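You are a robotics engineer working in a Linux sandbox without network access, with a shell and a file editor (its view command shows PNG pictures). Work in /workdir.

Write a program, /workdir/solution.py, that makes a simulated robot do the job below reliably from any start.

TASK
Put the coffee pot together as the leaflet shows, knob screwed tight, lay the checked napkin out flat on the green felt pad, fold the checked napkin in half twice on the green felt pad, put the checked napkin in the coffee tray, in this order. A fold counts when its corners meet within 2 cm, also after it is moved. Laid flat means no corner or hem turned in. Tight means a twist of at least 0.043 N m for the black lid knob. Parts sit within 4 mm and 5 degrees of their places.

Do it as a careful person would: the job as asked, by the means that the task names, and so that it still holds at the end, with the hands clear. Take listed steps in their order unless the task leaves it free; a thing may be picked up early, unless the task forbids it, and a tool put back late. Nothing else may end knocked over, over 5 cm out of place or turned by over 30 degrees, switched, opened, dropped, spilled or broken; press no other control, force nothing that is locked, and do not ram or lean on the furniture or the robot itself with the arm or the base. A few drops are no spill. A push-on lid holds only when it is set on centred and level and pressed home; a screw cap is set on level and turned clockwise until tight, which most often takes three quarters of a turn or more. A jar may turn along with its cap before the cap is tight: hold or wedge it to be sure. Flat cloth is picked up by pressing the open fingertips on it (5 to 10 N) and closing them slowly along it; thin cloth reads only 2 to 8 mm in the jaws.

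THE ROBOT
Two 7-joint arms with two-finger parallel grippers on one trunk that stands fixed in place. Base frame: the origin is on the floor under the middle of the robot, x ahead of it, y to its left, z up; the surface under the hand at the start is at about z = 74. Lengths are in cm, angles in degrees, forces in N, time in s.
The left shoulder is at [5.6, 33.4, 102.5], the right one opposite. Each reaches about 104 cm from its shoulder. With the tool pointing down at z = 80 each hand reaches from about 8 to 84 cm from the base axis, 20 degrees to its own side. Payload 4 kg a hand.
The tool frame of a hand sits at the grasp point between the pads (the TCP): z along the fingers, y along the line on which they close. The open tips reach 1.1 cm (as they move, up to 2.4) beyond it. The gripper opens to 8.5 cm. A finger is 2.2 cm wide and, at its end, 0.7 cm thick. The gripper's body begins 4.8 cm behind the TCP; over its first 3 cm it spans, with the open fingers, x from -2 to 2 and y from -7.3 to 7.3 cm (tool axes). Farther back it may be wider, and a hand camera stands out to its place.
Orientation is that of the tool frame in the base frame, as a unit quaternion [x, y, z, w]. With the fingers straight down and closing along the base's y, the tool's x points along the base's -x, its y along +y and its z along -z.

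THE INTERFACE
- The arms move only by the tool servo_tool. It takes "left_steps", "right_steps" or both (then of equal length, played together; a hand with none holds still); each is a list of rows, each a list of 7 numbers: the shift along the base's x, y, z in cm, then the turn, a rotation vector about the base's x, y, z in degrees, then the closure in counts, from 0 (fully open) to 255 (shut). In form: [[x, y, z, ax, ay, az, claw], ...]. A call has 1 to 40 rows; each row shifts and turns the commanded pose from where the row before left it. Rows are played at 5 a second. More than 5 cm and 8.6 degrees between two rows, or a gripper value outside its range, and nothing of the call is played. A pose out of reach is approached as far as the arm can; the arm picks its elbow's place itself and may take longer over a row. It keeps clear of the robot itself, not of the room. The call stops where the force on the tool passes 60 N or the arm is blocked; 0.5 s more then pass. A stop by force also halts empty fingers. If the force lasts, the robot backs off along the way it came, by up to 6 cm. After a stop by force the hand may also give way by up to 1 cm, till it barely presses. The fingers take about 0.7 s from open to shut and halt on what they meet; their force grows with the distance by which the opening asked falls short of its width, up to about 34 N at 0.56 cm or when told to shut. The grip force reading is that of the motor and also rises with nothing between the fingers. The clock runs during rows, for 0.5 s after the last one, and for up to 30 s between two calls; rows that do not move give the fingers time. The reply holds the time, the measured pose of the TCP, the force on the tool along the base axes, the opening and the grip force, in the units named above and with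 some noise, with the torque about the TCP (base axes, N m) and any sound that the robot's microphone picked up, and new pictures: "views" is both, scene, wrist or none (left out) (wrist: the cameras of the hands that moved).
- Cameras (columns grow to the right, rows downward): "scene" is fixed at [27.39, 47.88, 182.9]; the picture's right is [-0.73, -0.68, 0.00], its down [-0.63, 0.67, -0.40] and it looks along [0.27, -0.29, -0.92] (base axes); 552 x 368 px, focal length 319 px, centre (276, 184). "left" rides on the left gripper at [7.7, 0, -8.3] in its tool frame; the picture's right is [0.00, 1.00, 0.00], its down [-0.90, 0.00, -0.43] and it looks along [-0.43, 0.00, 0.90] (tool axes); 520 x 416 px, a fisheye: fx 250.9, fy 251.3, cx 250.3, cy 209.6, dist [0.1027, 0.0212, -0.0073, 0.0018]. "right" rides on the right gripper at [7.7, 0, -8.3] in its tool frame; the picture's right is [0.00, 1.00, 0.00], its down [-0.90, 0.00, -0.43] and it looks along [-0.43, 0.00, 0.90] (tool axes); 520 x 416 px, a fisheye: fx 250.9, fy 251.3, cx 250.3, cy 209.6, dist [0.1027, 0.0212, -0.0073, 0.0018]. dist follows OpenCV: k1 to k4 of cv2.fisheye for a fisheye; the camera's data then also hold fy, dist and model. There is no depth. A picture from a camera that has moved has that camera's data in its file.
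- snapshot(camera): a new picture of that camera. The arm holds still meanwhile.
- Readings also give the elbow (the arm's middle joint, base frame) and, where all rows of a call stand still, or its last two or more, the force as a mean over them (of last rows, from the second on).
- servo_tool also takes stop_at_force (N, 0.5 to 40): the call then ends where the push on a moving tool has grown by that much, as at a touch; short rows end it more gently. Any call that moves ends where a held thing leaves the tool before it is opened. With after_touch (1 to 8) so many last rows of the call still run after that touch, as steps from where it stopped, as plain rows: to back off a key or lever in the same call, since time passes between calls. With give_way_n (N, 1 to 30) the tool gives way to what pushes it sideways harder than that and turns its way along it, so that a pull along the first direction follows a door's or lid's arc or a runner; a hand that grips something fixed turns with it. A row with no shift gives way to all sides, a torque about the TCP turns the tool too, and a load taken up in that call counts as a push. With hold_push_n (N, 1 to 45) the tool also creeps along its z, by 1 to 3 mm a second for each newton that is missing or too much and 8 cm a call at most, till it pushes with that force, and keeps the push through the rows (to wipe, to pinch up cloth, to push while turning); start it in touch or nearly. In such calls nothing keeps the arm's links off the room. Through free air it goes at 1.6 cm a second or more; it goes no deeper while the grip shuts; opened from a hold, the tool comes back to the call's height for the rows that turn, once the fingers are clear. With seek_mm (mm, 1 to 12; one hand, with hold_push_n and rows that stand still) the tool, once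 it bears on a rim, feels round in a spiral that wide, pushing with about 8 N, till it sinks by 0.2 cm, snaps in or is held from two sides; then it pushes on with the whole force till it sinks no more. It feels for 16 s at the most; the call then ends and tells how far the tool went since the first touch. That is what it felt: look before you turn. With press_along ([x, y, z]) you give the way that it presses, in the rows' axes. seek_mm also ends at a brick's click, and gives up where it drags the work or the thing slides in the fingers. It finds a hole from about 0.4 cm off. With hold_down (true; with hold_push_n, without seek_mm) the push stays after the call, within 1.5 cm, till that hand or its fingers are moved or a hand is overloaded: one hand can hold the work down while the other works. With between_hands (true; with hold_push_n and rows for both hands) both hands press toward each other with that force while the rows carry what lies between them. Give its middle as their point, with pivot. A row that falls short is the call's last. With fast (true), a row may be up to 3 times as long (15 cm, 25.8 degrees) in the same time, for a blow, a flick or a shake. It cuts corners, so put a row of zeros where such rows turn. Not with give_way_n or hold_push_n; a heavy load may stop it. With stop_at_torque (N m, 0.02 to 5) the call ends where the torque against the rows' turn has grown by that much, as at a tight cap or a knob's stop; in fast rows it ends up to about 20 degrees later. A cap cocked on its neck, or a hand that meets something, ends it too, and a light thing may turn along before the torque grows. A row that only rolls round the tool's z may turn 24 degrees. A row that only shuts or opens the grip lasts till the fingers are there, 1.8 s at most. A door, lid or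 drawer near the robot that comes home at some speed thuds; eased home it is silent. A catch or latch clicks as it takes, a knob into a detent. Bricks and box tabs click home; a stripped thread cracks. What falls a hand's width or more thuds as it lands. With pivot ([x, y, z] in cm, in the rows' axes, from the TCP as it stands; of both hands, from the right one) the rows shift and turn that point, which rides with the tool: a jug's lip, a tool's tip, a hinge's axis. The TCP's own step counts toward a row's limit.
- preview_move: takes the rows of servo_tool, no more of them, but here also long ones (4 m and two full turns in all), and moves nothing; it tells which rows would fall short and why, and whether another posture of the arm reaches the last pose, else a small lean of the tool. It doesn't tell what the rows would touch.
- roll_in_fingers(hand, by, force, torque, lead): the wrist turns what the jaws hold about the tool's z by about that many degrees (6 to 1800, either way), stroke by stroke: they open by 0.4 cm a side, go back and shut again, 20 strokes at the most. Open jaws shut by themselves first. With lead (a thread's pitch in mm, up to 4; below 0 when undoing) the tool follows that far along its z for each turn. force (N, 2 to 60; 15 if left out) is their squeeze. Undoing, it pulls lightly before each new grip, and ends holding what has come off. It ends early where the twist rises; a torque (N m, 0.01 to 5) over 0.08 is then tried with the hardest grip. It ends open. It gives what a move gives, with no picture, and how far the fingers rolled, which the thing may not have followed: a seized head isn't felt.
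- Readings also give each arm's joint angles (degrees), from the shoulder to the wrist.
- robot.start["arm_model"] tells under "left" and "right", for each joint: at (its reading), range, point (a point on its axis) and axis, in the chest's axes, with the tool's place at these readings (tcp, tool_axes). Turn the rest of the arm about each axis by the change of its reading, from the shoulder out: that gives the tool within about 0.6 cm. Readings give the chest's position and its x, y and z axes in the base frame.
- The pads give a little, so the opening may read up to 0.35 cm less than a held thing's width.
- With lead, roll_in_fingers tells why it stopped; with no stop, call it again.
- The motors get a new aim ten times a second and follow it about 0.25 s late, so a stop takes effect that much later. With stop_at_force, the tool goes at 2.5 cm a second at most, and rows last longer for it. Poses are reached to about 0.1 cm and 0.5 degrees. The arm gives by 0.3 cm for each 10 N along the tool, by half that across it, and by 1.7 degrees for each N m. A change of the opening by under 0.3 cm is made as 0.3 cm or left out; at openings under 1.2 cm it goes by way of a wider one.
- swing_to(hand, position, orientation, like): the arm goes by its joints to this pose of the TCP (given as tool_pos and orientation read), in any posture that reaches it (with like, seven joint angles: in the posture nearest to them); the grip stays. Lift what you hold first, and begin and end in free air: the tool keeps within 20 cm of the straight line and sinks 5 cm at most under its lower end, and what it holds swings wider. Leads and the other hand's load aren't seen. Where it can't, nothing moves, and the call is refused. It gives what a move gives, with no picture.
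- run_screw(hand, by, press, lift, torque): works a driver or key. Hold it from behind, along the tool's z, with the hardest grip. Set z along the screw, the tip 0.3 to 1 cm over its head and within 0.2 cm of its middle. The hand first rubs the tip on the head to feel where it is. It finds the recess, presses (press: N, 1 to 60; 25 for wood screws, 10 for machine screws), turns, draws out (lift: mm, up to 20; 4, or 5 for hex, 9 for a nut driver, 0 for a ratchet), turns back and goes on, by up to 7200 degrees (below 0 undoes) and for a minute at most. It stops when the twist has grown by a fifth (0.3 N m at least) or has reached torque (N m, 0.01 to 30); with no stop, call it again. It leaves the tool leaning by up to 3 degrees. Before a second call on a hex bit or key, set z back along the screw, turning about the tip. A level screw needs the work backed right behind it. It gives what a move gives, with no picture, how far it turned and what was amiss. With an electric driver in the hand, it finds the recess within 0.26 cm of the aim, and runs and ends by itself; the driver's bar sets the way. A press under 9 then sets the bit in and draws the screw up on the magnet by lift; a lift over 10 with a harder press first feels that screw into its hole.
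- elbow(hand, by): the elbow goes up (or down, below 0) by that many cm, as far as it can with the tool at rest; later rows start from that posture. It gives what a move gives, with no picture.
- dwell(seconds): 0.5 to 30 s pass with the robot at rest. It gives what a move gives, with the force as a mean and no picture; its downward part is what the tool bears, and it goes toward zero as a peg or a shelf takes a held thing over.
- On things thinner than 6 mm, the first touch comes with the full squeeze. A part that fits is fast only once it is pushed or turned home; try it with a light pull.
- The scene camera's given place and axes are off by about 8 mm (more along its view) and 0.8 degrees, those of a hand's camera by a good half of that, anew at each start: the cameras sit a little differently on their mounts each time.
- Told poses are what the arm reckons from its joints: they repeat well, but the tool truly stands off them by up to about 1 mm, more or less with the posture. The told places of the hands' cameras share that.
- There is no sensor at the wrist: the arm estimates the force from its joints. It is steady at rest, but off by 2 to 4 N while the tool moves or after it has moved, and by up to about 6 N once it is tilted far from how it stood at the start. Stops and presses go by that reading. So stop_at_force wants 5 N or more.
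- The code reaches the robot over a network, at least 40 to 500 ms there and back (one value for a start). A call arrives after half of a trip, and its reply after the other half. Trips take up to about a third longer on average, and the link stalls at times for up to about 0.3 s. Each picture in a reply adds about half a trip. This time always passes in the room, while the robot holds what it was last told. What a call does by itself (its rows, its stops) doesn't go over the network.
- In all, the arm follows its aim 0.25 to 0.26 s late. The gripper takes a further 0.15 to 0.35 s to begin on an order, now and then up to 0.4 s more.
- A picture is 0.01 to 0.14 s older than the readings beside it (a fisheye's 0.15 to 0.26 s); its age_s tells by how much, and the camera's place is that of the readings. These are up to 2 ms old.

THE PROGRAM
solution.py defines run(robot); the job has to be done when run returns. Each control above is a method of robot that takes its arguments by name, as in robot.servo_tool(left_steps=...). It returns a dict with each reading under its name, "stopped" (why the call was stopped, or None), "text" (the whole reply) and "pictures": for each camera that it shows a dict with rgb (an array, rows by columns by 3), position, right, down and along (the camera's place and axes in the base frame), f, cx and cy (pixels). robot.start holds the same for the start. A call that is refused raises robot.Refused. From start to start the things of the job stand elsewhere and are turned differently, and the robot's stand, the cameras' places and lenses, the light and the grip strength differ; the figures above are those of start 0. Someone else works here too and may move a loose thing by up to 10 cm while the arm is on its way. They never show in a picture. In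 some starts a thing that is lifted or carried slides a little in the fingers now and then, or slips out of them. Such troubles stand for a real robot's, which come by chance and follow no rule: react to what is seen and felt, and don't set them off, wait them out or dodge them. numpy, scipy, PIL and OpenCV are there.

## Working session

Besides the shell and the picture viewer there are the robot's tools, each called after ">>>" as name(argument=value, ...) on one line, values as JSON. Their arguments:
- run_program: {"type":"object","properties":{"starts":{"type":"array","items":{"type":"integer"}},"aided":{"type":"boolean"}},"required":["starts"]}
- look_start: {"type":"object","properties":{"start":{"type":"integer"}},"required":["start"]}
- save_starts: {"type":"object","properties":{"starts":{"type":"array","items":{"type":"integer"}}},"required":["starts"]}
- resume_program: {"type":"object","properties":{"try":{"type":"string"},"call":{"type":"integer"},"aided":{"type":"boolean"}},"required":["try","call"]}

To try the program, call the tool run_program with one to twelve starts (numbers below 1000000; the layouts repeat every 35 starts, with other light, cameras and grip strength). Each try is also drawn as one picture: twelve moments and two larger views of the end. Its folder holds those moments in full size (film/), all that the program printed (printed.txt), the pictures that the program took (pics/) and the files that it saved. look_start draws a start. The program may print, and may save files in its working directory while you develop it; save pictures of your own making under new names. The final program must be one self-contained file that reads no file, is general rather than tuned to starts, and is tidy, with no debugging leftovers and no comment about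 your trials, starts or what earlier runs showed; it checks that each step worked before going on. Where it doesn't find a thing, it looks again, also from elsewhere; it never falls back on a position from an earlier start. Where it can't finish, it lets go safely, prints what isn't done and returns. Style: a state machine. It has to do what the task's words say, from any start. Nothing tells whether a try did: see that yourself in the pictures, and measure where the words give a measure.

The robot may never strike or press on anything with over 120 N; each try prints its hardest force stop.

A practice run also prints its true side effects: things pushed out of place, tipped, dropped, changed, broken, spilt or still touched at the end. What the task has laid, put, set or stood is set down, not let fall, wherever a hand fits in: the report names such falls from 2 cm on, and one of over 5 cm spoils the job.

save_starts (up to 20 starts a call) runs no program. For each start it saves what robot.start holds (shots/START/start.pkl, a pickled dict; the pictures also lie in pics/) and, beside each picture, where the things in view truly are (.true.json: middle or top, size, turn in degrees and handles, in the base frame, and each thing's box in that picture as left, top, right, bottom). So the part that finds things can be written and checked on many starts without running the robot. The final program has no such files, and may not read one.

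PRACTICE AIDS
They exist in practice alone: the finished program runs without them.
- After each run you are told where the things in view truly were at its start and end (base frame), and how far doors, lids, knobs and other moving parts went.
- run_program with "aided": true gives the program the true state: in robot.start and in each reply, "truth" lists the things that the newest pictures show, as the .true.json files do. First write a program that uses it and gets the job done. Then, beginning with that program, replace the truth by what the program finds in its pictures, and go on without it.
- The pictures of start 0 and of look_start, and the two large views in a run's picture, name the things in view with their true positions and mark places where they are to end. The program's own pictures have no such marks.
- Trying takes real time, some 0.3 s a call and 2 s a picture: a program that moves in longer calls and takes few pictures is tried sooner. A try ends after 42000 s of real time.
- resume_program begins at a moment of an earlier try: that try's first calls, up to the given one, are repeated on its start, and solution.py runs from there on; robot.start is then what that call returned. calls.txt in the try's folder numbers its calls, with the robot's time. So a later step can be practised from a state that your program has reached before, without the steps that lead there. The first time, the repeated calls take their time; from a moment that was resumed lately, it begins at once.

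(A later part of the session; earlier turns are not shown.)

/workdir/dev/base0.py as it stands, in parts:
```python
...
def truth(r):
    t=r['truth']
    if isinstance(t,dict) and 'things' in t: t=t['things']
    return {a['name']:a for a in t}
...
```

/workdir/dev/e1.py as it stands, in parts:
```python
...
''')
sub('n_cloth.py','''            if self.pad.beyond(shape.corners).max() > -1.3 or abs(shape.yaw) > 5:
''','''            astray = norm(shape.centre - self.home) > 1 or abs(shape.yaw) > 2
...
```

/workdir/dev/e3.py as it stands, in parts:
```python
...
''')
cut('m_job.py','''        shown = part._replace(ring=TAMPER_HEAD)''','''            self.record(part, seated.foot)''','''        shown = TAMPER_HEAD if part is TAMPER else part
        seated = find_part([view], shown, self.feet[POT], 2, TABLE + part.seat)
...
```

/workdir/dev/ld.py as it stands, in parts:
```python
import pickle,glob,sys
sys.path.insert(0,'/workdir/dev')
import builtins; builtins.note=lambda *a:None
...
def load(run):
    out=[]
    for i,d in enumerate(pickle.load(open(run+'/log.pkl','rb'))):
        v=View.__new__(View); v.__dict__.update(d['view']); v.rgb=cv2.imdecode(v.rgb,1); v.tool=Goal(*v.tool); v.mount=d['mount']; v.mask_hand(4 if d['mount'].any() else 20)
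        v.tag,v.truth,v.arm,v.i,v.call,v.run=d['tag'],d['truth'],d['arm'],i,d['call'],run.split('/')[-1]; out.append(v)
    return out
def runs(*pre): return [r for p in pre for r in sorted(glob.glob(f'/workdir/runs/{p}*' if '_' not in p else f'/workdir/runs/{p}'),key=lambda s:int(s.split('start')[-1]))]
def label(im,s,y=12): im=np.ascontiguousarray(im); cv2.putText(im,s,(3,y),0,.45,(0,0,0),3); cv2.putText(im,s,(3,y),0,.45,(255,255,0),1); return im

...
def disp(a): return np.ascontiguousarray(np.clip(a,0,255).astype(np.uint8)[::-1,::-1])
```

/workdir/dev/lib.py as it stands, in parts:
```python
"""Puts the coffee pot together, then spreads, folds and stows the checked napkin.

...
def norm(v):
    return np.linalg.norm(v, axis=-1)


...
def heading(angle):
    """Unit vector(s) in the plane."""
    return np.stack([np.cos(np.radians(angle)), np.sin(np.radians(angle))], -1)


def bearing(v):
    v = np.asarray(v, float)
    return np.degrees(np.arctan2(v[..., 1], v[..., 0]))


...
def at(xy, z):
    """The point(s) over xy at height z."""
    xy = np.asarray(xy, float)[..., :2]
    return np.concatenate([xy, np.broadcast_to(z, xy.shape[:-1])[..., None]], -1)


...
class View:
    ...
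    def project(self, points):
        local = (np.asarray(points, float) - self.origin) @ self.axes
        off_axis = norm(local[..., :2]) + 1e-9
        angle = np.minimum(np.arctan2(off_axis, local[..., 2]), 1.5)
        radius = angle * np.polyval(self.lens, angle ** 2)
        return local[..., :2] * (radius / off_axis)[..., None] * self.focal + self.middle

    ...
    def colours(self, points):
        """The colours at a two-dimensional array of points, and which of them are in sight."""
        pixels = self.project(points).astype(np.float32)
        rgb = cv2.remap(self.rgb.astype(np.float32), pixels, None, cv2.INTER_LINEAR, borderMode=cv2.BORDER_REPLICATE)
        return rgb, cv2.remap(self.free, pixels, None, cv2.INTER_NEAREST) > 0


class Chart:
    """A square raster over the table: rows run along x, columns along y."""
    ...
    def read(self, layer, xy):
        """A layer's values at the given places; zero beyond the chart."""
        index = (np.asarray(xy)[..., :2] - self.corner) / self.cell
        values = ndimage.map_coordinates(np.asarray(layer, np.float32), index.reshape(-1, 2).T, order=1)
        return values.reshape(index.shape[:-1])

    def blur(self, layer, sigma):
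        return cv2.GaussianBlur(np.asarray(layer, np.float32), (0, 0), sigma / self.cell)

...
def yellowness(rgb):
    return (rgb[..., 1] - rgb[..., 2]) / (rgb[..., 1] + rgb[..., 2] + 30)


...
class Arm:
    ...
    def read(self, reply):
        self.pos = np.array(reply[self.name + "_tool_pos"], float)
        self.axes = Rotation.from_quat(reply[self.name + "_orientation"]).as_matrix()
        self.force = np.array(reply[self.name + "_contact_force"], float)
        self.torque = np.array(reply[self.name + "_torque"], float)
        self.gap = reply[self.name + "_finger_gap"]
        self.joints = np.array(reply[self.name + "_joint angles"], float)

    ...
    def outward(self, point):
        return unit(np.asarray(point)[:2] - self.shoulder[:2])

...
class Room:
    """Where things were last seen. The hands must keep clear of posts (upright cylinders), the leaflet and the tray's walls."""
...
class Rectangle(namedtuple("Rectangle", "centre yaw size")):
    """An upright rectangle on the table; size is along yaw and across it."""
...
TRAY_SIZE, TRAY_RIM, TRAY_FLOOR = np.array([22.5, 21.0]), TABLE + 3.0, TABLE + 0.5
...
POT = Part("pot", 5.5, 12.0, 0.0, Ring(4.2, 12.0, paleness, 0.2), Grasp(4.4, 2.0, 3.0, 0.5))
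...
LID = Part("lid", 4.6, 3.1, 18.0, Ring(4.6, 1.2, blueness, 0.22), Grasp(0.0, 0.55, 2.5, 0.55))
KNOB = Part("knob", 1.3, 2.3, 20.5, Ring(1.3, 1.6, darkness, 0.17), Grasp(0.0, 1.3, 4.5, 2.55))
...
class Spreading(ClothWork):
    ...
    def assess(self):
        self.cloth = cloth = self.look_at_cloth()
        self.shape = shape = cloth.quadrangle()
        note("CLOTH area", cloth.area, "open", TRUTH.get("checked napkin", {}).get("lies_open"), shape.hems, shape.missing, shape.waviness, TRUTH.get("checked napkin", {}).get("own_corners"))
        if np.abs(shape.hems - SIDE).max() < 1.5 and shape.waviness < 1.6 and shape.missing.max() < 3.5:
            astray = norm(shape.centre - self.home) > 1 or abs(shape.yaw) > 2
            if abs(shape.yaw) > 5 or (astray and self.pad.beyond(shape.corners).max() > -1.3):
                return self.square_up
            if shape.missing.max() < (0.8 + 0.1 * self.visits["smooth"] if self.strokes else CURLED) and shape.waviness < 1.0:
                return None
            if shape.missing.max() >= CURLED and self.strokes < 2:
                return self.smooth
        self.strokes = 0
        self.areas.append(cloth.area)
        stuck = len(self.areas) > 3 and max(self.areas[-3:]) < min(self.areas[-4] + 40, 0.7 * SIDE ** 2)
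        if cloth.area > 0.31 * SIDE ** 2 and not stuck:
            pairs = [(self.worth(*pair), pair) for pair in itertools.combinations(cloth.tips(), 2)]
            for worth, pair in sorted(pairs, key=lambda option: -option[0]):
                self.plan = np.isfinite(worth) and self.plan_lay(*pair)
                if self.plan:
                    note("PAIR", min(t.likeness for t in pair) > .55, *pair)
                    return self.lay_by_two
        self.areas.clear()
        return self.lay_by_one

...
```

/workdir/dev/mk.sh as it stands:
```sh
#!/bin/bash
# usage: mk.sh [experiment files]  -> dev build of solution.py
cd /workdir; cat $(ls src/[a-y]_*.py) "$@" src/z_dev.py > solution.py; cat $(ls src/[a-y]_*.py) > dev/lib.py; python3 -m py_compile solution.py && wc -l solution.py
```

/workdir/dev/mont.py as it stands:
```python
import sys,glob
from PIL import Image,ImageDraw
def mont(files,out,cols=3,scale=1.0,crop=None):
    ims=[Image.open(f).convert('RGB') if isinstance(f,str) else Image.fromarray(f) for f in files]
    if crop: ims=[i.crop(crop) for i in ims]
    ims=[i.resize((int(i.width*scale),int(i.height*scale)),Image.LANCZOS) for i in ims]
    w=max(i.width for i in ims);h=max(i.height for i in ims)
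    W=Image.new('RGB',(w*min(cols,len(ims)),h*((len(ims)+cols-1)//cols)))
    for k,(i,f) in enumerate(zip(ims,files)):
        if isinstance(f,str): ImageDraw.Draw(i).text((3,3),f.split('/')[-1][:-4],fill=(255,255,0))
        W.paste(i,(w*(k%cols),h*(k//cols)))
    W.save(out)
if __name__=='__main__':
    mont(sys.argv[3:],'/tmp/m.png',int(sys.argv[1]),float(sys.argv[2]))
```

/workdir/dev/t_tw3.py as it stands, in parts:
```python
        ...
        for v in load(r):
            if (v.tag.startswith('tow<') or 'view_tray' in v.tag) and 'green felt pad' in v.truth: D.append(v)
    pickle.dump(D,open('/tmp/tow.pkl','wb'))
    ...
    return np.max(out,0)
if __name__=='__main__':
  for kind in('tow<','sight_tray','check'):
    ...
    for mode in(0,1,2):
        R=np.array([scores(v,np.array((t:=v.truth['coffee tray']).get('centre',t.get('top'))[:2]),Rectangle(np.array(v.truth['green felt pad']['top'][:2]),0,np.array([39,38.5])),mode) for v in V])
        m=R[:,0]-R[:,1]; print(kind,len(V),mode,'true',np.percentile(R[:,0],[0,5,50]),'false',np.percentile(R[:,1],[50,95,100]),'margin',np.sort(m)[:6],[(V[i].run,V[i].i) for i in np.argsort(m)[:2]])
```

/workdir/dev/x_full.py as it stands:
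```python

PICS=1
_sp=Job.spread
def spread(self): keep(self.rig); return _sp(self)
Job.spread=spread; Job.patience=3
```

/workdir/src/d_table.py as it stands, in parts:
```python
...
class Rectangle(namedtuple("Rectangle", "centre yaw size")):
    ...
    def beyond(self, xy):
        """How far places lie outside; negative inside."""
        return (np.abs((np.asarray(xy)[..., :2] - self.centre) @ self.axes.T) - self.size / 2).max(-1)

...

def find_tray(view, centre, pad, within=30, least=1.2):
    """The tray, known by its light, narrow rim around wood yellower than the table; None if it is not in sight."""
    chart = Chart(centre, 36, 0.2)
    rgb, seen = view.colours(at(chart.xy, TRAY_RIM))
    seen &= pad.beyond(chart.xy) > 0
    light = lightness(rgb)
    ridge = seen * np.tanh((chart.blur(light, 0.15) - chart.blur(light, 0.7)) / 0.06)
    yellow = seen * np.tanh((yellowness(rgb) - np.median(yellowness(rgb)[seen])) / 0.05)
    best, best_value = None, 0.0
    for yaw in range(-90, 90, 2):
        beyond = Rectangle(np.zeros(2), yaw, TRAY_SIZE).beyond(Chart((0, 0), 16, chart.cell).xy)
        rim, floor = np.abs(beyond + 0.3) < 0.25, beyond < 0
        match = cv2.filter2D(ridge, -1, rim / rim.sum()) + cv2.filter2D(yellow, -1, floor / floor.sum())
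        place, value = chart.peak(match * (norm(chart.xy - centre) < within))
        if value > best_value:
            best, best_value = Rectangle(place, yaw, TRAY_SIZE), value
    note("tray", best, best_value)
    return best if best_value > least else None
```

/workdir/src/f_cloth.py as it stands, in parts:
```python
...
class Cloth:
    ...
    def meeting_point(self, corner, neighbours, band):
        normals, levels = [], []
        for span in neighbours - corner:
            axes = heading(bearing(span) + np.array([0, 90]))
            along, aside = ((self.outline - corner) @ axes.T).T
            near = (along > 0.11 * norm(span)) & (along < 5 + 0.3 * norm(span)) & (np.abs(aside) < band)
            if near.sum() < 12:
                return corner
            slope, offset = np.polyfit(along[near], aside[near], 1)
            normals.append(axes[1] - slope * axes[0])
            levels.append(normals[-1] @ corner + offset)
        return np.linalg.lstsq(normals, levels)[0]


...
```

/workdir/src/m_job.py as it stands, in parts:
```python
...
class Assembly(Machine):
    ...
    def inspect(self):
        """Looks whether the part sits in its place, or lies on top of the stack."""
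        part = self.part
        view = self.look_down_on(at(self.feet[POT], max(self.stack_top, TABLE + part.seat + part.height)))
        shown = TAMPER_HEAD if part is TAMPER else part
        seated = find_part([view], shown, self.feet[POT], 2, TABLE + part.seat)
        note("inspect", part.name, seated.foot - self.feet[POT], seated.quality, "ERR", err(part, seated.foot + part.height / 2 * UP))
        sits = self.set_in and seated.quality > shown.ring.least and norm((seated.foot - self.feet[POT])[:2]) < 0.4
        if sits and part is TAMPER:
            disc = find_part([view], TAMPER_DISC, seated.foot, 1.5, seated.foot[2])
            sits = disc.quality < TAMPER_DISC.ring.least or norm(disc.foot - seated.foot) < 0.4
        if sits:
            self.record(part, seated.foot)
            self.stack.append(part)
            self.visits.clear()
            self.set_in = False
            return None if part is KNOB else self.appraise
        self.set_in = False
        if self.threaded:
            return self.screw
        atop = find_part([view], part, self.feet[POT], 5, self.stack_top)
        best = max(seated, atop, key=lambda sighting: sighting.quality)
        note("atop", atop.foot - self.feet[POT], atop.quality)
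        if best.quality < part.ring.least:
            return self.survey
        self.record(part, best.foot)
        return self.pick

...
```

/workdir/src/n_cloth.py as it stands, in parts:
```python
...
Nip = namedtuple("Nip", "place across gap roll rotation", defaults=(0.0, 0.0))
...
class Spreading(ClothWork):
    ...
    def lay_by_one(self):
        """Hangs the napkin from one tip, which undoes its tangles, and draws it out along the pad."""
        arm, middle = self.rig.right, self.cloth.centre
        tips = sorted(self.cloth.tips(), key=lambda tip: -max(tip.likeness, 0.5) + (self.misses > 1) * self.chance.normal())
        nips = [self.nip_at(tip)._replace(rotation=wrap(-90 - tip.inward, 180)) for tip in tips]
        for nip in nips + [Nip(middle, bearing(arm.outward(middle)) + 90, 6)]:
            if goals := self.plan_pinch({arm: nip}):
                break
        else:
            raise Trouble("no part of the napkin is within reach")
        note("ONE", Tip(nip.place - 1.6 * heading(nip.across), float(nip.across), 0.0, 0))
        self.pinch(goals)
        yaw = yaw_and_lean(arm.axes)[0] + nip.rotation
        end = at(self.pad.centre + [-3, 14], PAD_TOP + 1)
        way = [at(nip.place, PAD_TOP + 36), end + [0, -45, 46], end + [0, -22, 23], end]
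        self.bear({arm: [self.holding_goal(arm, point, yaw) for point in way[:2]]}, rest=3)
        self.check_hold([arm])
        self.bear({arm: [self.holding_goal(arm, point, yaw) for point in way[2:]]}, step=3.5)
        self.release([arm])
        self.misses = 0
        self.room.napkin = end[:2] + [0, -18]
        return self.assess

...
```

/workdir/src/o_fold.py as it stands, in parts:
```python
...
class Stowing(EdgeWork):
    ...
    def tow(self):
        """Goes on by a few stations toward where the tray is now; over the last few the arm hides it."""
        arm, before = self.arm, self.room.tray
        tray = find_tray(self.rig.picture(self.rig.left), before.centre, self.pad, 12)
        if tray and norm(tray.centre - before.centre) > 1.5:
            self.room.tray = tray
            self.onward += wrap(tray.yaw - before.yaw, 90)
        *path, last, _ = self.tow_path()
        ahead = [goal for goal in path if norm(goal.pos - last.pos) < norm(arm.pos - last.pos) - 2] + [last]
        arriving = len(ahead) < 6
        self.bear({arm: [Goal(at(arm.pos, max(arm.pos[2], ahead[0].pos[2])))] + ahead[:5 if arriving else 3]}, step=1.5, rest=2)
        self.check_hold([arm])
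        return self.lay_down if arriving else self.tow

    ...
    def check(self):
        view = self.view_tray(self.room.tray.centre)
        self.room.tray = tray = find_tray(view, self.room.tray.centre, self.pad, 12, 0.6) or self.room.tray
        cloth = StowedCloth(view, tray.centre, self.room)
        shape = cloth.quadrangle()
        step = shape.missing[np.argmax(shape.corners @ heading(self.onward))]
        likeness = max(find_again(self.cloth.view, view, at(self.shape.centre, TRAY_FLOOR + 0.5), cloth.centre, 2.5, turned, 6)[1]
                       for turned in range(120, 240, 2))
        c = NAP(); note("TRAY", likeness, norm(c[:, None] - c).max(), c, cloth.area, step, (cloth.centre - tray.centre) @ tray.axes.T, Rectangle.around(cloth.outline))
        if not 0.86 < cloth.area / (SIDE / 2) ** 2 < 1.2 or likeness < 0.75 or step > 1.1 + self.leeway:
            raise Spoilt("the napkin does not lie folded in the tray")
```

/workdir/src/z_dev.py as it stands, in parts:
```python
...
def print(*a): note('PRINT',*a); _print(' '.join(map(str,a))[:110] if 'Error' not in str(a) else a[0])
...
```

```bash
cd /workdir; cat > /tmp/e.py <<'E'
import sys; sys.path.insert(0,'/workdir/dev'); from ed import *
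sub('d_table.py','within=30, least=1.2','within=30, least=0.9','''    seen &= pad.beyond(chart.xy) > 0
''','''    seen &= (pad.beyond(chart.xy) > 0) & (chart.blur(yellowness(rgb), 0.3) > np.percentile(yellowness(rgb)[seen], 75) / 2)
''','cv2.filter2D(yellow, -1, floor / floor.sum())','cv2.filter2D(yellow, -1, floor / floor.sum() / 2)')
sub('o_fold.py','before.centre, self.pad, 12)','before.centre, self.pad, 12, 0.55)','self.pad, 12, 0.6)','self.pad, 12, 0.55)')
sub('f_cloth.py','np.polyfit(along[near], aside[near], 1)','np.linalg.lstsq(np.vander(along[near], 2), aside[near])[0]')
sub('n_cloth.py','''        for nip in nips + [Nip(middle, bearing(arm.outward(middle)) + 90, 6)]:
''','''        inner = sorted(self.cloth.cells[::len(self.cloth.cells) // 40 + 1], key=lambda place: norm(place - middle))
        for nip in nips + [Nip(place, bearing(arm.outward(place)) + 90, 5) for place in inner]:
''')
E
python3 /tmp/e.py; dev/mk.sh dev/x_full.py; cd dev; cat > t_ins.py <<'E'
from ld import *
import re
N={'chamber':'filter chamber','sieve':'water sieve','lid':'enamel lid','knob':'black lid knob'}
R={k:[] for k in N}
for r in runs('099','101','102'):
    L=pickle.load(open(r+'/log.pkl','rb')); pic=None
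    for l in open(r+'/log.txt'):
        if m:=re.search(r' pic (\d+) ',l): pic=int(m[1])
        if (m:=re.search(r'\] inspect (?:\w+ )?(\w+) \[(.*?)\] ([\d.]+) ERR \[(.*?)\]',l)) and m[1] in N:
            T=L[pic]['truth']; p=T['blue enamel pot']; ax=np.array(p['centre'][:2])+.3*heading(p['yaw']); c=np.array(T[N[m[1]]]['centre'][:2])
            if norm(c-ax)<1: R[m[1]].append(np.r_[np.array(m[2].split(),float)[:2],np.array(m[4].split(),float)[:2],c-ax,c-T['water sieve']['centre'][:2]])
for k,v in R.items():
    v=np.array(v); print(k,len(v),'seen, err, true-pot, true-sieve'); print(v.mean(0)); print(v.std(0)); print(np.sort(norm(v[:,:2]))[-6:],np.sort(norm(v[:,4:6]))[-6:],np.sort(norm(v[:,6:]))[-6:])
E
python3 t_ins.py; awk '/gripped lid/{p=1} p{print; if(++n>22) exit}' ../runs/102_start153/log.txt | cut -c1-170
```

```text
2176 solution.py
chamber 30 seen, err, true-pot, true-sieve
[ -0.02   0.03  -0.04  -0.03  -0.01   0.02  16.35 -20.83]
[0.07 0.09 0.07 0.12 0.08 0.07 5.75 7.07]
[0.15 0.15 0.16 0.18 0.18 0.21] [0.14 0.14 0.14 0.15 0.16 0.21] [33.11 33.11 33.17 33.2  34.09 34.18]
sieve 29 seen, err, true-pot, true-sieve
[-0.06 -0.03 -0.03 -0.04 -0.06 -0.04  0.    0.  ]
[0.09 0.12 0.08 0.11 0.09 0.13 0.   0.  ]
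[0.25 0.25 0.26 0.27 0.28 0.29] [0.21 0.21 0.22 0.28 0.3  0.35] [0. 0. 0. 0. 0. 0.]
lid 32 seen, err, true-pot, true-sieve
[-0.03 -0.05 -0.02 -0.04 -0.05 -0.06  0.02  0.02]
[0.07 0.18 0.08 0.1  0.07 0.16 0.08 0.08]
[0.23 0.25 0.26 0.49 0.49 0.56] [0.24 0.3  0.32 0.42 0.42 0.42] [0.14 0.14 0.14 0.2  0.2  0.22]
knob 30 seen, err, true-pot, true-sieve
[ 0.06 -0.09 -0.02 -0.04  0.06 -0.1  -0.03 -0.03]
[0.09 0.11 0.07 0.11 0.11 0.1  0.09 0.07]
[0.23 0.23 0.24 0.27 0.31 0.43] [0.24 0.26 0.27 0.3  0.31 0.38] [0.14 0.14 0.14 0.14 0.2  0.22]
[165|183] gripped lid 0.54 nominal [-0.    0.03 -0.05  0.  ] 0.06
[166|184]    #90 servo_tool  |l [43.52, 41.99, 81.45] F[-1.3, -0.3, -1.1] T-0.21 g0.54 q[-12, 30, 2, 116, -2, 33, 42] E38  
[166|184] STATE offer 1
[170|188]    #91 servo_tool  |l [55.47, 42.65, 100.42] F[0.4, -1.4, -0.8] T-0.06 g0.54 q[-5, 28, 10, 77, -5, 75, 4] E35  
[170|189]    #92 pic 31 left offer<run<run<step
[170|189] below [-0.03 -0.08 -0.  ] 0.74
[170|189] slid 0.18
[170|189] held lid 0.54 nominal [-0.03 -0.06  0.03  0.  ]
[170|189] STATE seat 1
[172|191]    #93 servo_tool  |l [63.66, 44.06, 99.89] F[-0.4, -0.6, -0.7] T-0.07 g0.54 q[-7, 40, 10, 56, -6, 83, 4] E37  
[174|192]    #94 servo_tool {'stop_at_force': 7} |l [63.71, 44.16, 98.5] F[-1.3, -1.1, 0.0] T-0.08 g0.54 q[-7, 41, 10, 58, -6, 81, 4] E37  
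[175|194]    #95 servo_tool {'stop_at_force': 7} |l [63.75, 44.25, 97.01] F[0.0, -1.2, 1.3] T-0.09 g0.54 q[-7, 42, 10, 60, -6, 79, 4] E37  
[175|194] short 0.01
[176|198]    #96 servo_tool  |l [63.76, 44.28, 97.0] F[-0.2, 0.3, 2.3] T-0.1 g1.97 q[-7, 42, 10, 60, -6, 79, 4] E37  
[177|199]    #97 servo_tool  |l [63.73, 44.19, 99.54] F[-0.1, -1.0, -0.4] T-0.08 g2.01 q[-7, 41, 10, 56, -6, 83, 4] E37  
[177|199] STATE inspect 1
[179|201]    #98 servo_tool  |l [58.48, 43.28, 108.18] F[0.6, -0.6, 0.4] T0.09 g8.53 q[-5, 20, 10, 76, -5, 69, 4] E35  
[179|202]    #99 pic 32 left look<look_down_on<inspect<run
[179|202] inspect lid [-0.03 -0.49 18.  ] 0.74 ERR [-0.07 -0.14  0.05  0.  ]
[179|202] atop [ 0.04 -0.42 18.9 ] 0.32
[179|202] STATE pick 2
[182|203]    #100 servo_tool  |l [63.79, 43.71, 100.76] F[0.8, -1.4, 1.6] T-0.3 g2.52 q[-6, 41, 9, 54, -6, 85, 4] E37  
[184|204]    #101 servo_tool {'stop_at_force': 10} |l [63.87, 43.79, 96.94] F[-0.7, -0.2, 0.9] T0.0 g2.52 q[-6, 42, 9, 60, -6, 79, 4] E37  
```

```bash
cd /workdir/dev; cat > t_ins2.py <<'E'
from ld import *
import re
R=[]
for r in runs('099','101','102'):
    L=pickle.load(open(r+'/log.pkl','rb')); pic=None; row={}
    for l in open(r+'/log.txt'):
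        if m:=re.search(r' pic (\d+) ',l): pic=int(m[1])
        if m:=re.search(r'\|l (\[.*?\]) F(\[.*?\])',l): pos=np.array(eval(m[1]))
        if '] short' in l: low=pos
        if m:=re.search(r'\] held .* \[(.*?)\]',l): held=np.array(m[1].split(),float)
        if (m:=re.search(r'\] inspect (?:\w+ )?(\w+) \[(.*?)\] ([\d.]+) ERR \[(.*?)\]',l)) and m[1] not in row:
            T=L[pic]['truth']; p=T['blue enamel pot']; ax=np.array(p['centre'][:2])+.3*heading(p['yaw'])
            row[m[1]]=np.r_[(low[:2]-ax)[1],held[1],float(m[4].split()[1]),[(np.array(T[n]['centre'][:2])-ax)[1] for n in('filter chamber','water sieve','enamel lid')]]
    if 'knob' in row: R.append(np.r_[row['chamber'][[0,3]],row['sieve'][:5],row['lid'],row['knob'][3:]])
R=np.array(R); R=R[np.argsort(R[:,2])]; np.set_printoptions(formatter={'float':lambda x:'%5.2f'%x})
print('cham: hand,c | sieve: hand held err c s | lid: hand held err c s l | knob: c s l'); print(R)
E
python3 t_ins2.py
```

```text
cham: hand,c | sieve: hand held err c s | lid: hand held err c s l | knob: c s l
[[ 3.97 -0.01  3.64  0.11 -0.27 -0.11 -0.21 -0.23  0.08 -0.23 -0.11 -0.21 -0.11 -0.11 -0.21 -0.21]
 [ 4.09 -0.02  3.68  0.11 -0.24 -0.22 -0.22 -0.36  0.01 -0.21 -0.22 -0.32 -0.32 -0.13 -0.13 -0.23]
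 [ 4.11 -0.10  3.69  0.01 -0.09 -0.19 -0.29 -0.11 -0.05 -0.05 -0.19 -0.19 -0.09 -0.09 -0.19 -0.19]
 [ 3.91 -0.12  3.70 -0.01 -0.19 -0.12 -0.22 -0.19 -0.02 -0.01 -0.12 -0.22 -0.22 -0.12 -0.12 -0.22]
 [ 4.17  0.00  3.72 -0.01 -0.10 -0.10 -0.30 -0.14  0.02 -0.05 -0.10 -0.30 -0.20 -0.10 -0.10 -0.20]
 [ 4.19  0.02  3.74 -0.02 -0.12 -0.18 -0.18 -0.08 -0.03 -0.05 -0.18 -0.18 -0.08 -0.18 -0.18 -0.28]
 [-4.17 -0.11  3.76  0.11 -0.13 -0.11 -0.01 -0.06 -0.06 -0.14 -0.11 -0.31 -0.41 -0.11 -0.01 -0.11]
 [ 4.03  0.02  3.78  0.20 -0.19 -0.08  0.02 -0.10  0.10 -0.15 -0.08  0.12  0.22 -0.08 -0.08 -0.08]
 [-4.37 -0.02  3.78  0.13 -0.17 -0.12 -0.12 -0.17  0.05 -0.23 -0.12 -0.22 -0.12 -0.02 -0.12 -0.22]
 [ 4.18 -0.02  3.80  0.02 -0.02 -0.12 -0.12  0.01 -0.06  0.13 -0.12 -0.12 -0.02 -0.12 -0.12 -0.12]
 [ 4.14  0.02  3.81 -0.04 -0.03 -0.18 -0.18 -0.11 -0.03 -0.07 -0.18 -0.18 -0.08 -0.18 -0.18 -0.18]
 [ 4.15  0.06  3.85  0.02 -0.03 -0.04 -0.04 -0.00 -0.05 -0.01 -0.04 -0.04 -0.04 -0.14 -0.14 -0.14]
 [-4.31 -0.12  3.85  0.11 -0.13 -0.12 -0.02 -0.08  0.02 -0.12 -0.12 -0.22 -0.42 -0.12 -0.02 -0.02]
 [ 4.13 -0.01  3.86  0.01  0.01 -0.11 -0.11 -0.12  0.02 -0.03 -0.11 -0.11 -0.11 -0.11 -0.21 -0.11]
 [ 4.20  0.11  3.87  0.11  0.01 -0.09 -0.09 -0.13  0.02 -0.00 -0.09 -0.09 -0.09 -0.09 -0.09 -0.09]
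 [ 4.18  0.01  3.90  0.06 -0.06  0.01  0.01 -0.15  0.03 -0.04  0.01  0.01 -0.09 -0.09  0.01 -0.19]
 [ 4.09  0.07  3.92  0.06 -0.03 -0.03 -0.03 -0.10 -0.01 -0.11 -0.03 -0.03 -0.03 -0.03 -0.13 -0.03]
 [ 4.18  0.06  3.93  0.05  0.11  0.06  0.06  0.06 -0.04  0.03  0.06  0.06  0.06 -0.04 -0.04 -0.14]
 [ 4.28  0.09  3.93  0.09  0.09  0.09 -0.01  0.17 -0.03  0.12  0.09 -0.01  0.19  0.10  0.00  0.10]
 [ 4.17  0.07  3.97  0.04 -0.06 -0.03  0.07 -0.13 -0.04 -0.05 -0.03 -0.03 -0.13 -0.03 -0.13 -0.13]
 [ 4.22  0.01  3.98  0.08  0.07  0.11  0.01  0.06 -0.07  0.13  0.11  0.01  0.01  0.01 -0.09  0.01]
 [-4.09  0.08  4.00  0.18 -0.10 -0.02  0.18  0.01  0.02 -0.08 -0.02  0.18  0.18 -0.02  0.08 -0.02]
 [-4.13 -0.01  4.00  0.06  0.05 -0.11  0.09  0.14 -0.02  0.10 -0.11  0.09  0.09 -0.01  0.09  0.09]
 [ 4.31  0.12  4.02 -0.01  0.09  0.12  0.02  0.04 -0.04  0.02  0.12  0.02  0.02  0.02  0.12  0.02]
 [ 4.28 -0.02  4.03  0.05  0.01 -0.02  0.08  0.05  0.06  0.03 -0.02  0.08  0.08  0.08  0.08 -0.02]
 [ 4.24  0.02  4.05 -0.04  0.11  0.02  0.02  0.04 -0.02  0.05  0.02  0.02  0.02  0.02 -0.08 -0.08]
 [ 4.28  0.18  4.07  0.07  0.03  0.18  0.18  0.10  0.03  0.11  0.18  0.18  0.08 -0.12 -0.02 -0.02]
 [ 4.26  0.07  4.08 -0.02  0.14  0.07  0.07  0.05  0.00  0.03  0.07  0.07  0.07  0.07  0.07  0.07]
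 [ 4.35  0.12  4.12  0.02  0.13  0.01  0.11  0.05  0.04  0.02  0.01  0.11  0.11  0.02  0.12  0.02]]
```

```bash
cd /workdir; cat > /tmp/e.py <<'E'
import sys; sys.path.insert(0,'/workdir/dev'); from ed import *
sub('m_job.py','''        sits = self.set_in and seated.quality > shown.ring.least and norm((seated.foot - self.feet[POT])[:2]) < 0.4
''','''        play = 0.65 if part in (LID, KNOB) else 0.45
        sits = self.set_in and seated.quality > shown.ring.least and norm((seated.foot - self.feet[POT])[:2]) < play
''')
E
python3 /tmp/e.py; cat dev/t_fo.py; python3 dev/t_fo.py 08 09 | cut -c1-190
```

```text
import sys,re,glob,numpy as np
np.set_printoptions(precision=1,suppress=True,linewidth=200,floatmode='fixed',sign=' ')
def C(l):
    m=re.findall(r'\[\[.*?\]\]',l)[-1]; return np.array([float(x) for x in re.findall(r'-?\d+\.?\d*',m)]).reshape(-1,3)
sp=lambda c:'%.1f'%np.linalg.norm(c[:,None]-c,axis=-1).max()
A={'L':[],'R':[],'2':[]}
for d in sorted(sum([glob.glob('../runs/%s_start*'%r) for r in sys.argv[1:]],[]),key=lambda s:(s.split('_')[0],int(s.split('start')[1]))):
    L=[l for l in open(d+'/log.txt') if re.search(r'\] (TRIAL|FOLD|TRAY)',l)]
    out=d[8:].replace('_start','/').ljust(7)
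    for k,l in enumerate(L):
        if 'TRIAL in' not in l: continue
        c0=C(L[k-1]); n=L[k-1].split()[1]; S={}
        for x in L[k+1:]:
            w=x.split(); S[w[2] if w[1]=='TRIAL' else 'after']=x
            if w[1]!='TRIAL': break
        if 'after' not in S or 'shut' not in S: continue
        o=np.argsort(c0[:,0]); near,far=o[:2],o[2:]; c=C(S['after']); g=re.findall(r'shut \[(.*?)\]',S['shut'])[0].replace(' ','')
        if n=='FOLD0' and 'down' in S:
            near=near[np.argsort(-c0[near,1])]; far=far[np.argsort(-c0[far,1])]
            for j,s in enumerate('LR'): e=c[near[j]]-c[far[j]]; A[s].append(e); out+=f' {s}{e}'
        elif n=='FOLD1' and 'down' in S:
            e=c[near].mean(0)-c[far].mean(0); A['2'].append(e)
            out+=f' | g{g} n{c[near[0]]-c[near[1]]} f{c[far[0]]-c[far[1]]} d{e} ={sp(c)}'
        elif n=='FOLD2':
            out+=' | g'+g.split(',')[1]+' '+' '.join(sp(C(S[t])) for t in('shut','towed','low','after') if t in S)
        else: out+=' miss'
    print(out)
for k,v in A.items(): print(k,np.median(v,0),np.std(v,0))
L nan nan
R nan nan
2 nan nan
numpy/_core/fromnumeric.py:3860: RuntimeWarning: Mean of empty slice.
  return _methods._mean(a, axis=axis, dtype=dtype,
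numpy/_core/_methods.py:144: RuntimeWarning: invalid value encountered in scalar divide
  ret = ret.dtype.type(ret / rcount)
numpy/_core/_methods.py:222: RuntimeWarning: Degrees of freedom <= 0 for slice
  ret = _var(a, axis=axis, dtype=dtype, out=out, ddof=ddof,
numpy/_core/_methods.py:180: RuntimeWarning: invalid value encountered in divide
  arrmean = um.true_divide(arrmean, div, out=arrmean,
numpy/_core/_methods.py:214: RuntimeWarning: invalid value encountered in scalar divide
  ret = ret.dtype.type(ret / rcount)
```

```bash
cd /workdir/dev; python3 t_fo.py '08?' '09?' 2>&1 | grep -v '^[0-9/ ]*$' | cut -c1-220
```

```text
096/3   L[ 0.2  0.2  0.4] R[-0.2 -0.1  0.1] | g0.2,0.2 n[ 0.1  0.2 -0.1] f[-0.2  0.3  0.0] d[ 0.3  0.1  0.5] =0.6 | g0.32 0.6 0.6 0.6 0.8
096/9   L[ 0.1  0.9  1.5] R[ 0.6  0.1  0.0] | g0.2,0.2 n[ 0.1  0.5  0.1] f[-1.0  0.4 -0.2] d[ 1.1 -0.2  0.2] =1.7 | g0.32 1.8 1.6 1.6 1.1
096/71  L[-0.1  0.8  0.0] R[ 0.4  0.1  0.0] | g0.15,0.2 n[-0.1  0.7  0.1] f[-0.7 -0.2  0.0] d[ 0.1 -0.4  0.2] =0.8 | g0.33 1.1 1.0 1.0 0.9
096/72  L[-0.1  0.8  0.7] R[ 0.2 -0.1  0.6] | g0.21,0.25 n[ 0.2  0.4  0.3] f[-0.5  0.0 -0.1] d[ 0.9  0.4  0.2] =1.5 | g0.32 1.6 1.2 1.2 1.1
096/76  L[ 0.6  0.1  0.0] R[ 0.2 -0.6  0.0] | g0.2,0.2 n[ 0.0 -0.5  0.1] f[ 0.1  0.7  0.0] d[ 0.1 -0.3  0.8] =1.2 | g0.32 1.1 1.4 1.4 1.2
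096/77  L[ 0.5 -0.4  0.1] R[ 0.0 -1.0  0.7] | g0.2,0.2 n[ 0.8 -0.2 -0.4] f[-0.5 -0.7 -0.2] d[-0.0  0.1  0.8] =1.3 | g0.28 0.8 0.8 0.8 1.4
L [ 0.2  0.5  0.2] [ 0.3  0.5  0.5]
R [ 0.2 -0.1  0.0] [ 0.3  0.4  0.3]
2 [ 0.2 -0.0  0.4] [ 0.4  0.3  0.3]
```

```bash
cd /workdir/dev; python3 t_fo.py '07?' 2>&1 | grep -v '^[0-9/ ]*$' | cut -c1-200 | tail -42
```

```text
070/13  L[-1.1  0.2  1.0] R[ 0.2  0.7  1.3]
071/13  L[-0.1  0.1  0.9] R[ 0.8  0.1  1.2]
072/13  L[-0.5  1.0  0.8] R[ 1.6  1.1  1.3] | g0.19,0.19 n[ 0.5  1.5  0.9] f[-0.6 -0.4 -0.6] d[-1.1 -0.3  0.2] =2.2 | g0.32 2.1 2.3 2.6
073/13  L[-0.5  0.4  1.1] R[ 1.1  0.5  1.2] | g0.19,0.19 n[ 0.4  1.1  0.7] f[-0.3 -0.3 -0.4] d[ 0.2  1.5  0.5] =2.5
074/0   L[-0.3  0.7  0.2] R[-0.9  0.0  0.2] | g0.31,0.19 n[-0.5  0.4 -0.3] f[-0.6  0.1 -0.1] d[-0.2  0.5  0.7] =1.1 | g0.4 0.9 0.9 6.8
074/1   L[ 0.5 -0.3  1.1] R[ 0.3 -0.2  0.8] | g0.21,0.21 n[ 0.5 -0.4 -0.2] f[-0.5 -0.6  0.6] d[-0.6  0.1  0.4] =1.4 | g0.36 0.9 1.3 1.8
074/2   L[ 0.3 -0.1  0.1] R[-1.0 -0.7  0.6] | g0.32,0.21 n[ 0.7  0.8  0.0] f[-0.3 -0.1  0.0] d[-0.5  0.6 -0.1] =1.1 | g0.32 1.2 1.3 1.5
074/3   L[-1.0  0.7  1.5] R[-0.1  0.4  1.1] | g0.24,0.2 n[ 0.2  0.2  0.1] f[-0.7 -0.3 -0.6] d[-0.1  0.1  0.4] =1.0 | g0.41 0.8 0.7 1.6
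074/4   L[-0.5  0.6  1.2] R[ 0.6  0.2  0.6] | g0.41,0.24 n[ 0.2  0.7  0.1] f[-0.7  0.1 -0.6] d[-0.1  0.5  0.0] =1.0 | g0.36 0.9 0.9 1.7
074/5   L[-0.2  0.2  0.3] R[ 0.2 -0.8  1.2] | g0.2,0.2 n[ 0.8  0.0 -0.7] f[-0.1 -0.2  0.0] d[-0.1  0.1  0.4] =1.1 | g0.4 0.6 0.7 1.5
074/6   L[-0.3  0.3  0.0] R[-1.0 -0.1  1.2] | g0.28,0.19 n[ 0.0  0.8  0.0] f[-0.2 -0.2  0.0] d[ 0.3  1.9 -0.2] =2.4
074/44  L[ 0.1  1.2  0.2] R[ 0.4  0.0  0.6] | g0.25,0.19 n[ 0.0 -0.3 -0.3] f[-0.6  0.3  0.0] d[ 0.2  0.6  0.2] =1.0 | g0.31 0.7 0.8 0.9
074/45  L[ 0.1  0.1  0.6] R[ 0.1 -0.5  0.3] | g0.2,0.2 n[ 0.1 -0.3 -0.1] f[ 0.0  0.1 -0.2] d[-0.6  0.1  0.4] =0.9 | g0.36 0.5 0.9 1.6
074/47  L[ 0.2  1.1  0.0] R[ 0.4  0.1  0.1] | g0.2,0.2 n[ 0.1  0.4  0.1] f[-1.0  0.1  0.0] d[ 0.3  0.9  0.2] =1.5 | g0.33 1.4 1.0 1.9
074/50  L[ 0.1  0.5  0.3] R[ 0.2  0.0  0.3] | g0.21,0.23 n[ 0.1 -0.3 -0.1] f[-0.4  0.2 -0.1] d[-0.2  0.5  0.3] =0.9 | g0.39 0.7 0.9 1.8
075/8   L[-0.2  0.3  0.3] R[-0.3 -0.5 -0.1] | g0.2,0.2 n[-0.8 -0.1  0.3] f[-0.4 -0.1  0.0] d[-0.5 -0.4  1.2] =1.8 | g0.52 1.8 1.5 1.5 1.6
075/11  L[ 0.0  0.7  0.6] R[-0.1  0.5  1.0] | g0.2,0.2 n[ 1.2  0.6 -0.5] f[-0.6 -0.1 -0.3] d[ 0.5  0.8  1.0] =2.1 | g0.4 3.2 3.1 3.0 2.8
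075/13  L[-1.6  0.4  0.7] R[-1.7 -0.4 -0.4] | g0.19,0.16 n[ 0.7  2.1 -0.4] f[-0.1 -1.4 -0.1] d[ 0.4  0.0  0.2] =2.2
075/14  L[-2.3  1.2 -1.0] R[-0.2  1.0  0.4]
075/15  L[ 0.3  0.2  0.6] R[-0.3 -0.7  1.3] | g1.04,0.22 n[ 0.7  0.0 -0.9] f[-0.1  0.3 -0.4] d[-0.7 -0.4  0.5] =1.6 | g0.37 1.3 1.9 1.9 2.5
075/16  L[-0.1  0.8 -0.2] R[-0.5  0.6  0.3] | g0.21,0.21 n[ 0.9  0.0  0.0] f[-0.5 -0.5  0.0] d[ 0.3 -0.2  0.1] =1.0 | g0.36 1.3 1.3 1.2 0.9
075/17  L[ 0.3  1.5  0.5] R[ 1.0  0.5 -0.3] | g0.2,0.2 n[ 0.5  0.7  0.1] f[-1.3  0.0  0.0] d[ 0.5  0.9  0.3] =2.0 | g0.28 1.7 1.3 1.4 0.9
075/18  L[ 0.2  0.6  0.0] R[-0.7 -0.1  1.9] | g0.19,0.19 n[ 0.1 -0.1 -0.3] f[-0.4  0.2 -0.1] d[-1.0 -0.6  0.3] =1.3 | g0.35 1.1 1.5 1.5 1.7
075/19  L[-0.5  0.5  0.4] R[ 0.2 -0.1  0.1] | g0.21,0.21 n[-1.0 -0.2  0.1] f[-0.5 -0.4 -0.3] d[-0.0  0.6  1.2] =1.7 | g0.39 2.2 1.9 2.0 1.7
075/35  L[-0.8  1.4  0.0] R[ 0.6  0.4  0.8] | g0.24,0.19 n[ 0.5  0.6  0.8] f[-0.7 -0.5 -0.2] d[ 0.3 -0.2  0.3] =1.2 | g0.27 1.0 0.9 0.9 0.9
075/41  L[-3.3 -0.2  0.6] R[-3.1 -0.3  0.5] | g0.2,0.17 n[-9.4 16.9  0.2] f[-0.1  3.6  0.1] d[-5.0  7.6  0.3] =20.4
075/42  L[-0.7  0.0  0.9] R[ 0.6 -0.5  0.1] | g0.2,0.2 n[ 0.1 -0.5 -0.1] f[ 0.0  0.4  0.4] d[ 1.0  0.9  0.1] =1.6 | g0.33 1.5 1.1 1.0 1.4
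079/36  miss
079/37  L[-0.1  0.4  0.2] R[ 0.4  0.2  0.0]
079/38  L[ 0.2 -0.7  1.1] R[-0.1 -0.2  0.0] | g0.21,0.21 n[ 0.0  0.1 -0.1] f[-0.5 -0.3  0.0] d[ 0.2 -1.0  0.0] =1.2 | g0.32 1.5 1.7 1.7 1.9
079/39  L[ 0.5  0.0  1.2] R[ 0.8 -0.4  1.2] | g0.2,0.2 n[ 0.7 -0.6 -0.5] f[-0.2 -0.8  0.0] d[ 0.1  0.0  0.2] =1.0 | g0.45 0.9 1.1 1.1 1.1
079/40  L[ 0.2 -0.1  1.5] R[-0.5 -0.3  0.0]
079/43  L[ 0.2  0.1  0.9] R[-0.4 -0.3  2.0] | g0.2,0.2 n[-1.2 -0.7 -0.3] f[ 0.1 -0.3  0.3] d[-1.0 -0.5  1.1] =2.2 | g0.4 1.9 2.2 2.2 3.4
079/46  L[ 0.4 -0.5  0.6] R[-0.9 -1.0 -0.2] | g0.97,0.19 n[ 0.8  1.0  0.4] f[-0.4 -0.4  0.6] d[-0.7 -0.3  0.0] =1.6 | g0.43 1.8 2.3 2.4 2.6
079/48  L[-0.5  0.4  0.0] R[ 0.0 -0.6 -0.2] | g0.21,0.21 n[ 0.3 -0.1 -0.1] f[-0.3 -0.3  0.0] d[ 0.0  0.2  0.7] =0.8 | g0.36 0.5 0.8 0.7 1.4
079/49  L[ 1.0  0.0  0.6] R[-0.6 -0.3  1.3] | g0.21,0.21 n[ 0.4  0.2 -0.8] f[ 0.1  0.4  0.0] d[-0.2 -0.7  0.5] =1.4 | g0.35 1.3 1.7 1.7 1.6
079/52  L[-0.1  0.4  0.8] R[ 0.8 -0.3  0.5] | g0.21,0.21 n[ 0.0 -0.7  0.1] f[-0.2  0.2 -0.3] d[ 0.0 -0.2  0.3] =0.8 | g0.31 0.9 0.9 0.9 0.9
079/53  L[-0.3  0.4  0.7] R[ 0.4  0.0 -0.1] | g0.21,0.21 n[ 0.1  0.7 -0.3] f[-0.4 -0.1 -0.1] d[ 0.1  0.8  0.1] =1.3 | g0.28 1.3 0.9 0.9 1.7
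L [-0.1  0.4  0.6] [ 0.8  0.5  0.5]
R [ 0.1 -0.1  0.5] [ 0.8  0.5  0.6]
2 [-0.1  0.1  0.3] [ 1.0  1.4  0.3]
```

```bash
cd /workdir/dev; cat > t_f1.py <<'E'
from ld import *
import re,os
def folds(pre):
    """(run, view before fold 1, views down/out, view after fold 1, view before fold 2, view after fold 2, tray view)"""
    out=[]
    for r in runs(*pre):
        if not os.path.exists(r+'/log.pkl'): continue
        txt=open(r+'/log.txt').read()
        if 'FOLD1' not in txt: continue
        V=load(r); cur=None; pic=None
        for l in txt.split('\n'):
            if m:=re.search(r' pic (\d+) ',l): pic=int(m[1])
            if '] FOLD0' in l: cur={'run':r.split('/')[-1].replace('_start','/'),'f0':V[pic]}; out.append(cur)
            if cur is None: continue
            if '] TRIAL top' in l: cur['top2' if 'f1' in cur else 'top1']=V[pic-1:pic+1]
            if '] TRIAL down' in l: cur['down2' if 'f1' in cur else 'down1']=V[pic-1:pic+1]
            if '] TRIAL out' in l: cur['out2' if 'f1' in cur else 'out1']=V[pic-1:pic+1]
            if '] TRIAL shut' in l: cur['shut3' if 'f2' in cur else 'shut2' if 'f1' in cur else 'shut1']=V[pic-1:pic+1]
            if '] FOLD1' in l: cur['t1' if 'f1' in cur else 'f1']=V[pic]
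            if '] FOLD2' in l: cur['t2' if 'f2' in cur else 'f2']=V[pic]
            if '] TRAY' in l: cur['tray']=V[pic]
    return [c for c in out if 'f1' in c]
def K(v): return np.array(v.truth['checked napkin']['own_corners'])
def roomof(v):
    r=Room(); r.pad=Rectangle(np.array(v.truth['green felt pad']['top'][:2]),0,np.array([39,38.5])); t=v.truth['coffee tray']; r.tray=Rectangle(np.array(t.get('top',t.get('centre'))[:2]),t['yaw'],TRAY_SIZE); return r
if __name__=='__main__':
    F=folds(['074','075','079','096','102']); pickle.dump(F,open('/tmp/folds.pkl','wb')); print(len(F))
    ims=[]
    for c in F:
        if c['run'] not in('102/142','102/152','102/156','079/43','102/153'): continue
        k=K(c['f1']); p=k[np.argsort(k[:,1])[:2]].mean(0)
        ch=Chart(p,5,1/30); ims.append(label(disp(c['f1'].colours(at(ch.xy,74.6))[0])[:300,:300],c['run']))
        for n in('shut1','down1','out1'):
            v=c[n][1]; k=K(v); q=k[np.argmin(norm(k-v.tool.pos))]; u=np.clip(v.project(q).astype(int),110,[410,306]); ims.append(label(cv2.resize(v.rgb[u[1]-110:u[1]+110,u[0]-110:u[0]+110],(300,300)),n))
        v=c['tray']; ch=Chart(K(v).mean(0),5,1/30); ims.append(disp(v.colours(at(ch.xy,74.9))[0])[:300,:300])
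    mont(ims,'o.png',5,1)
E
python3 t_f1.py
```

```text
53
```

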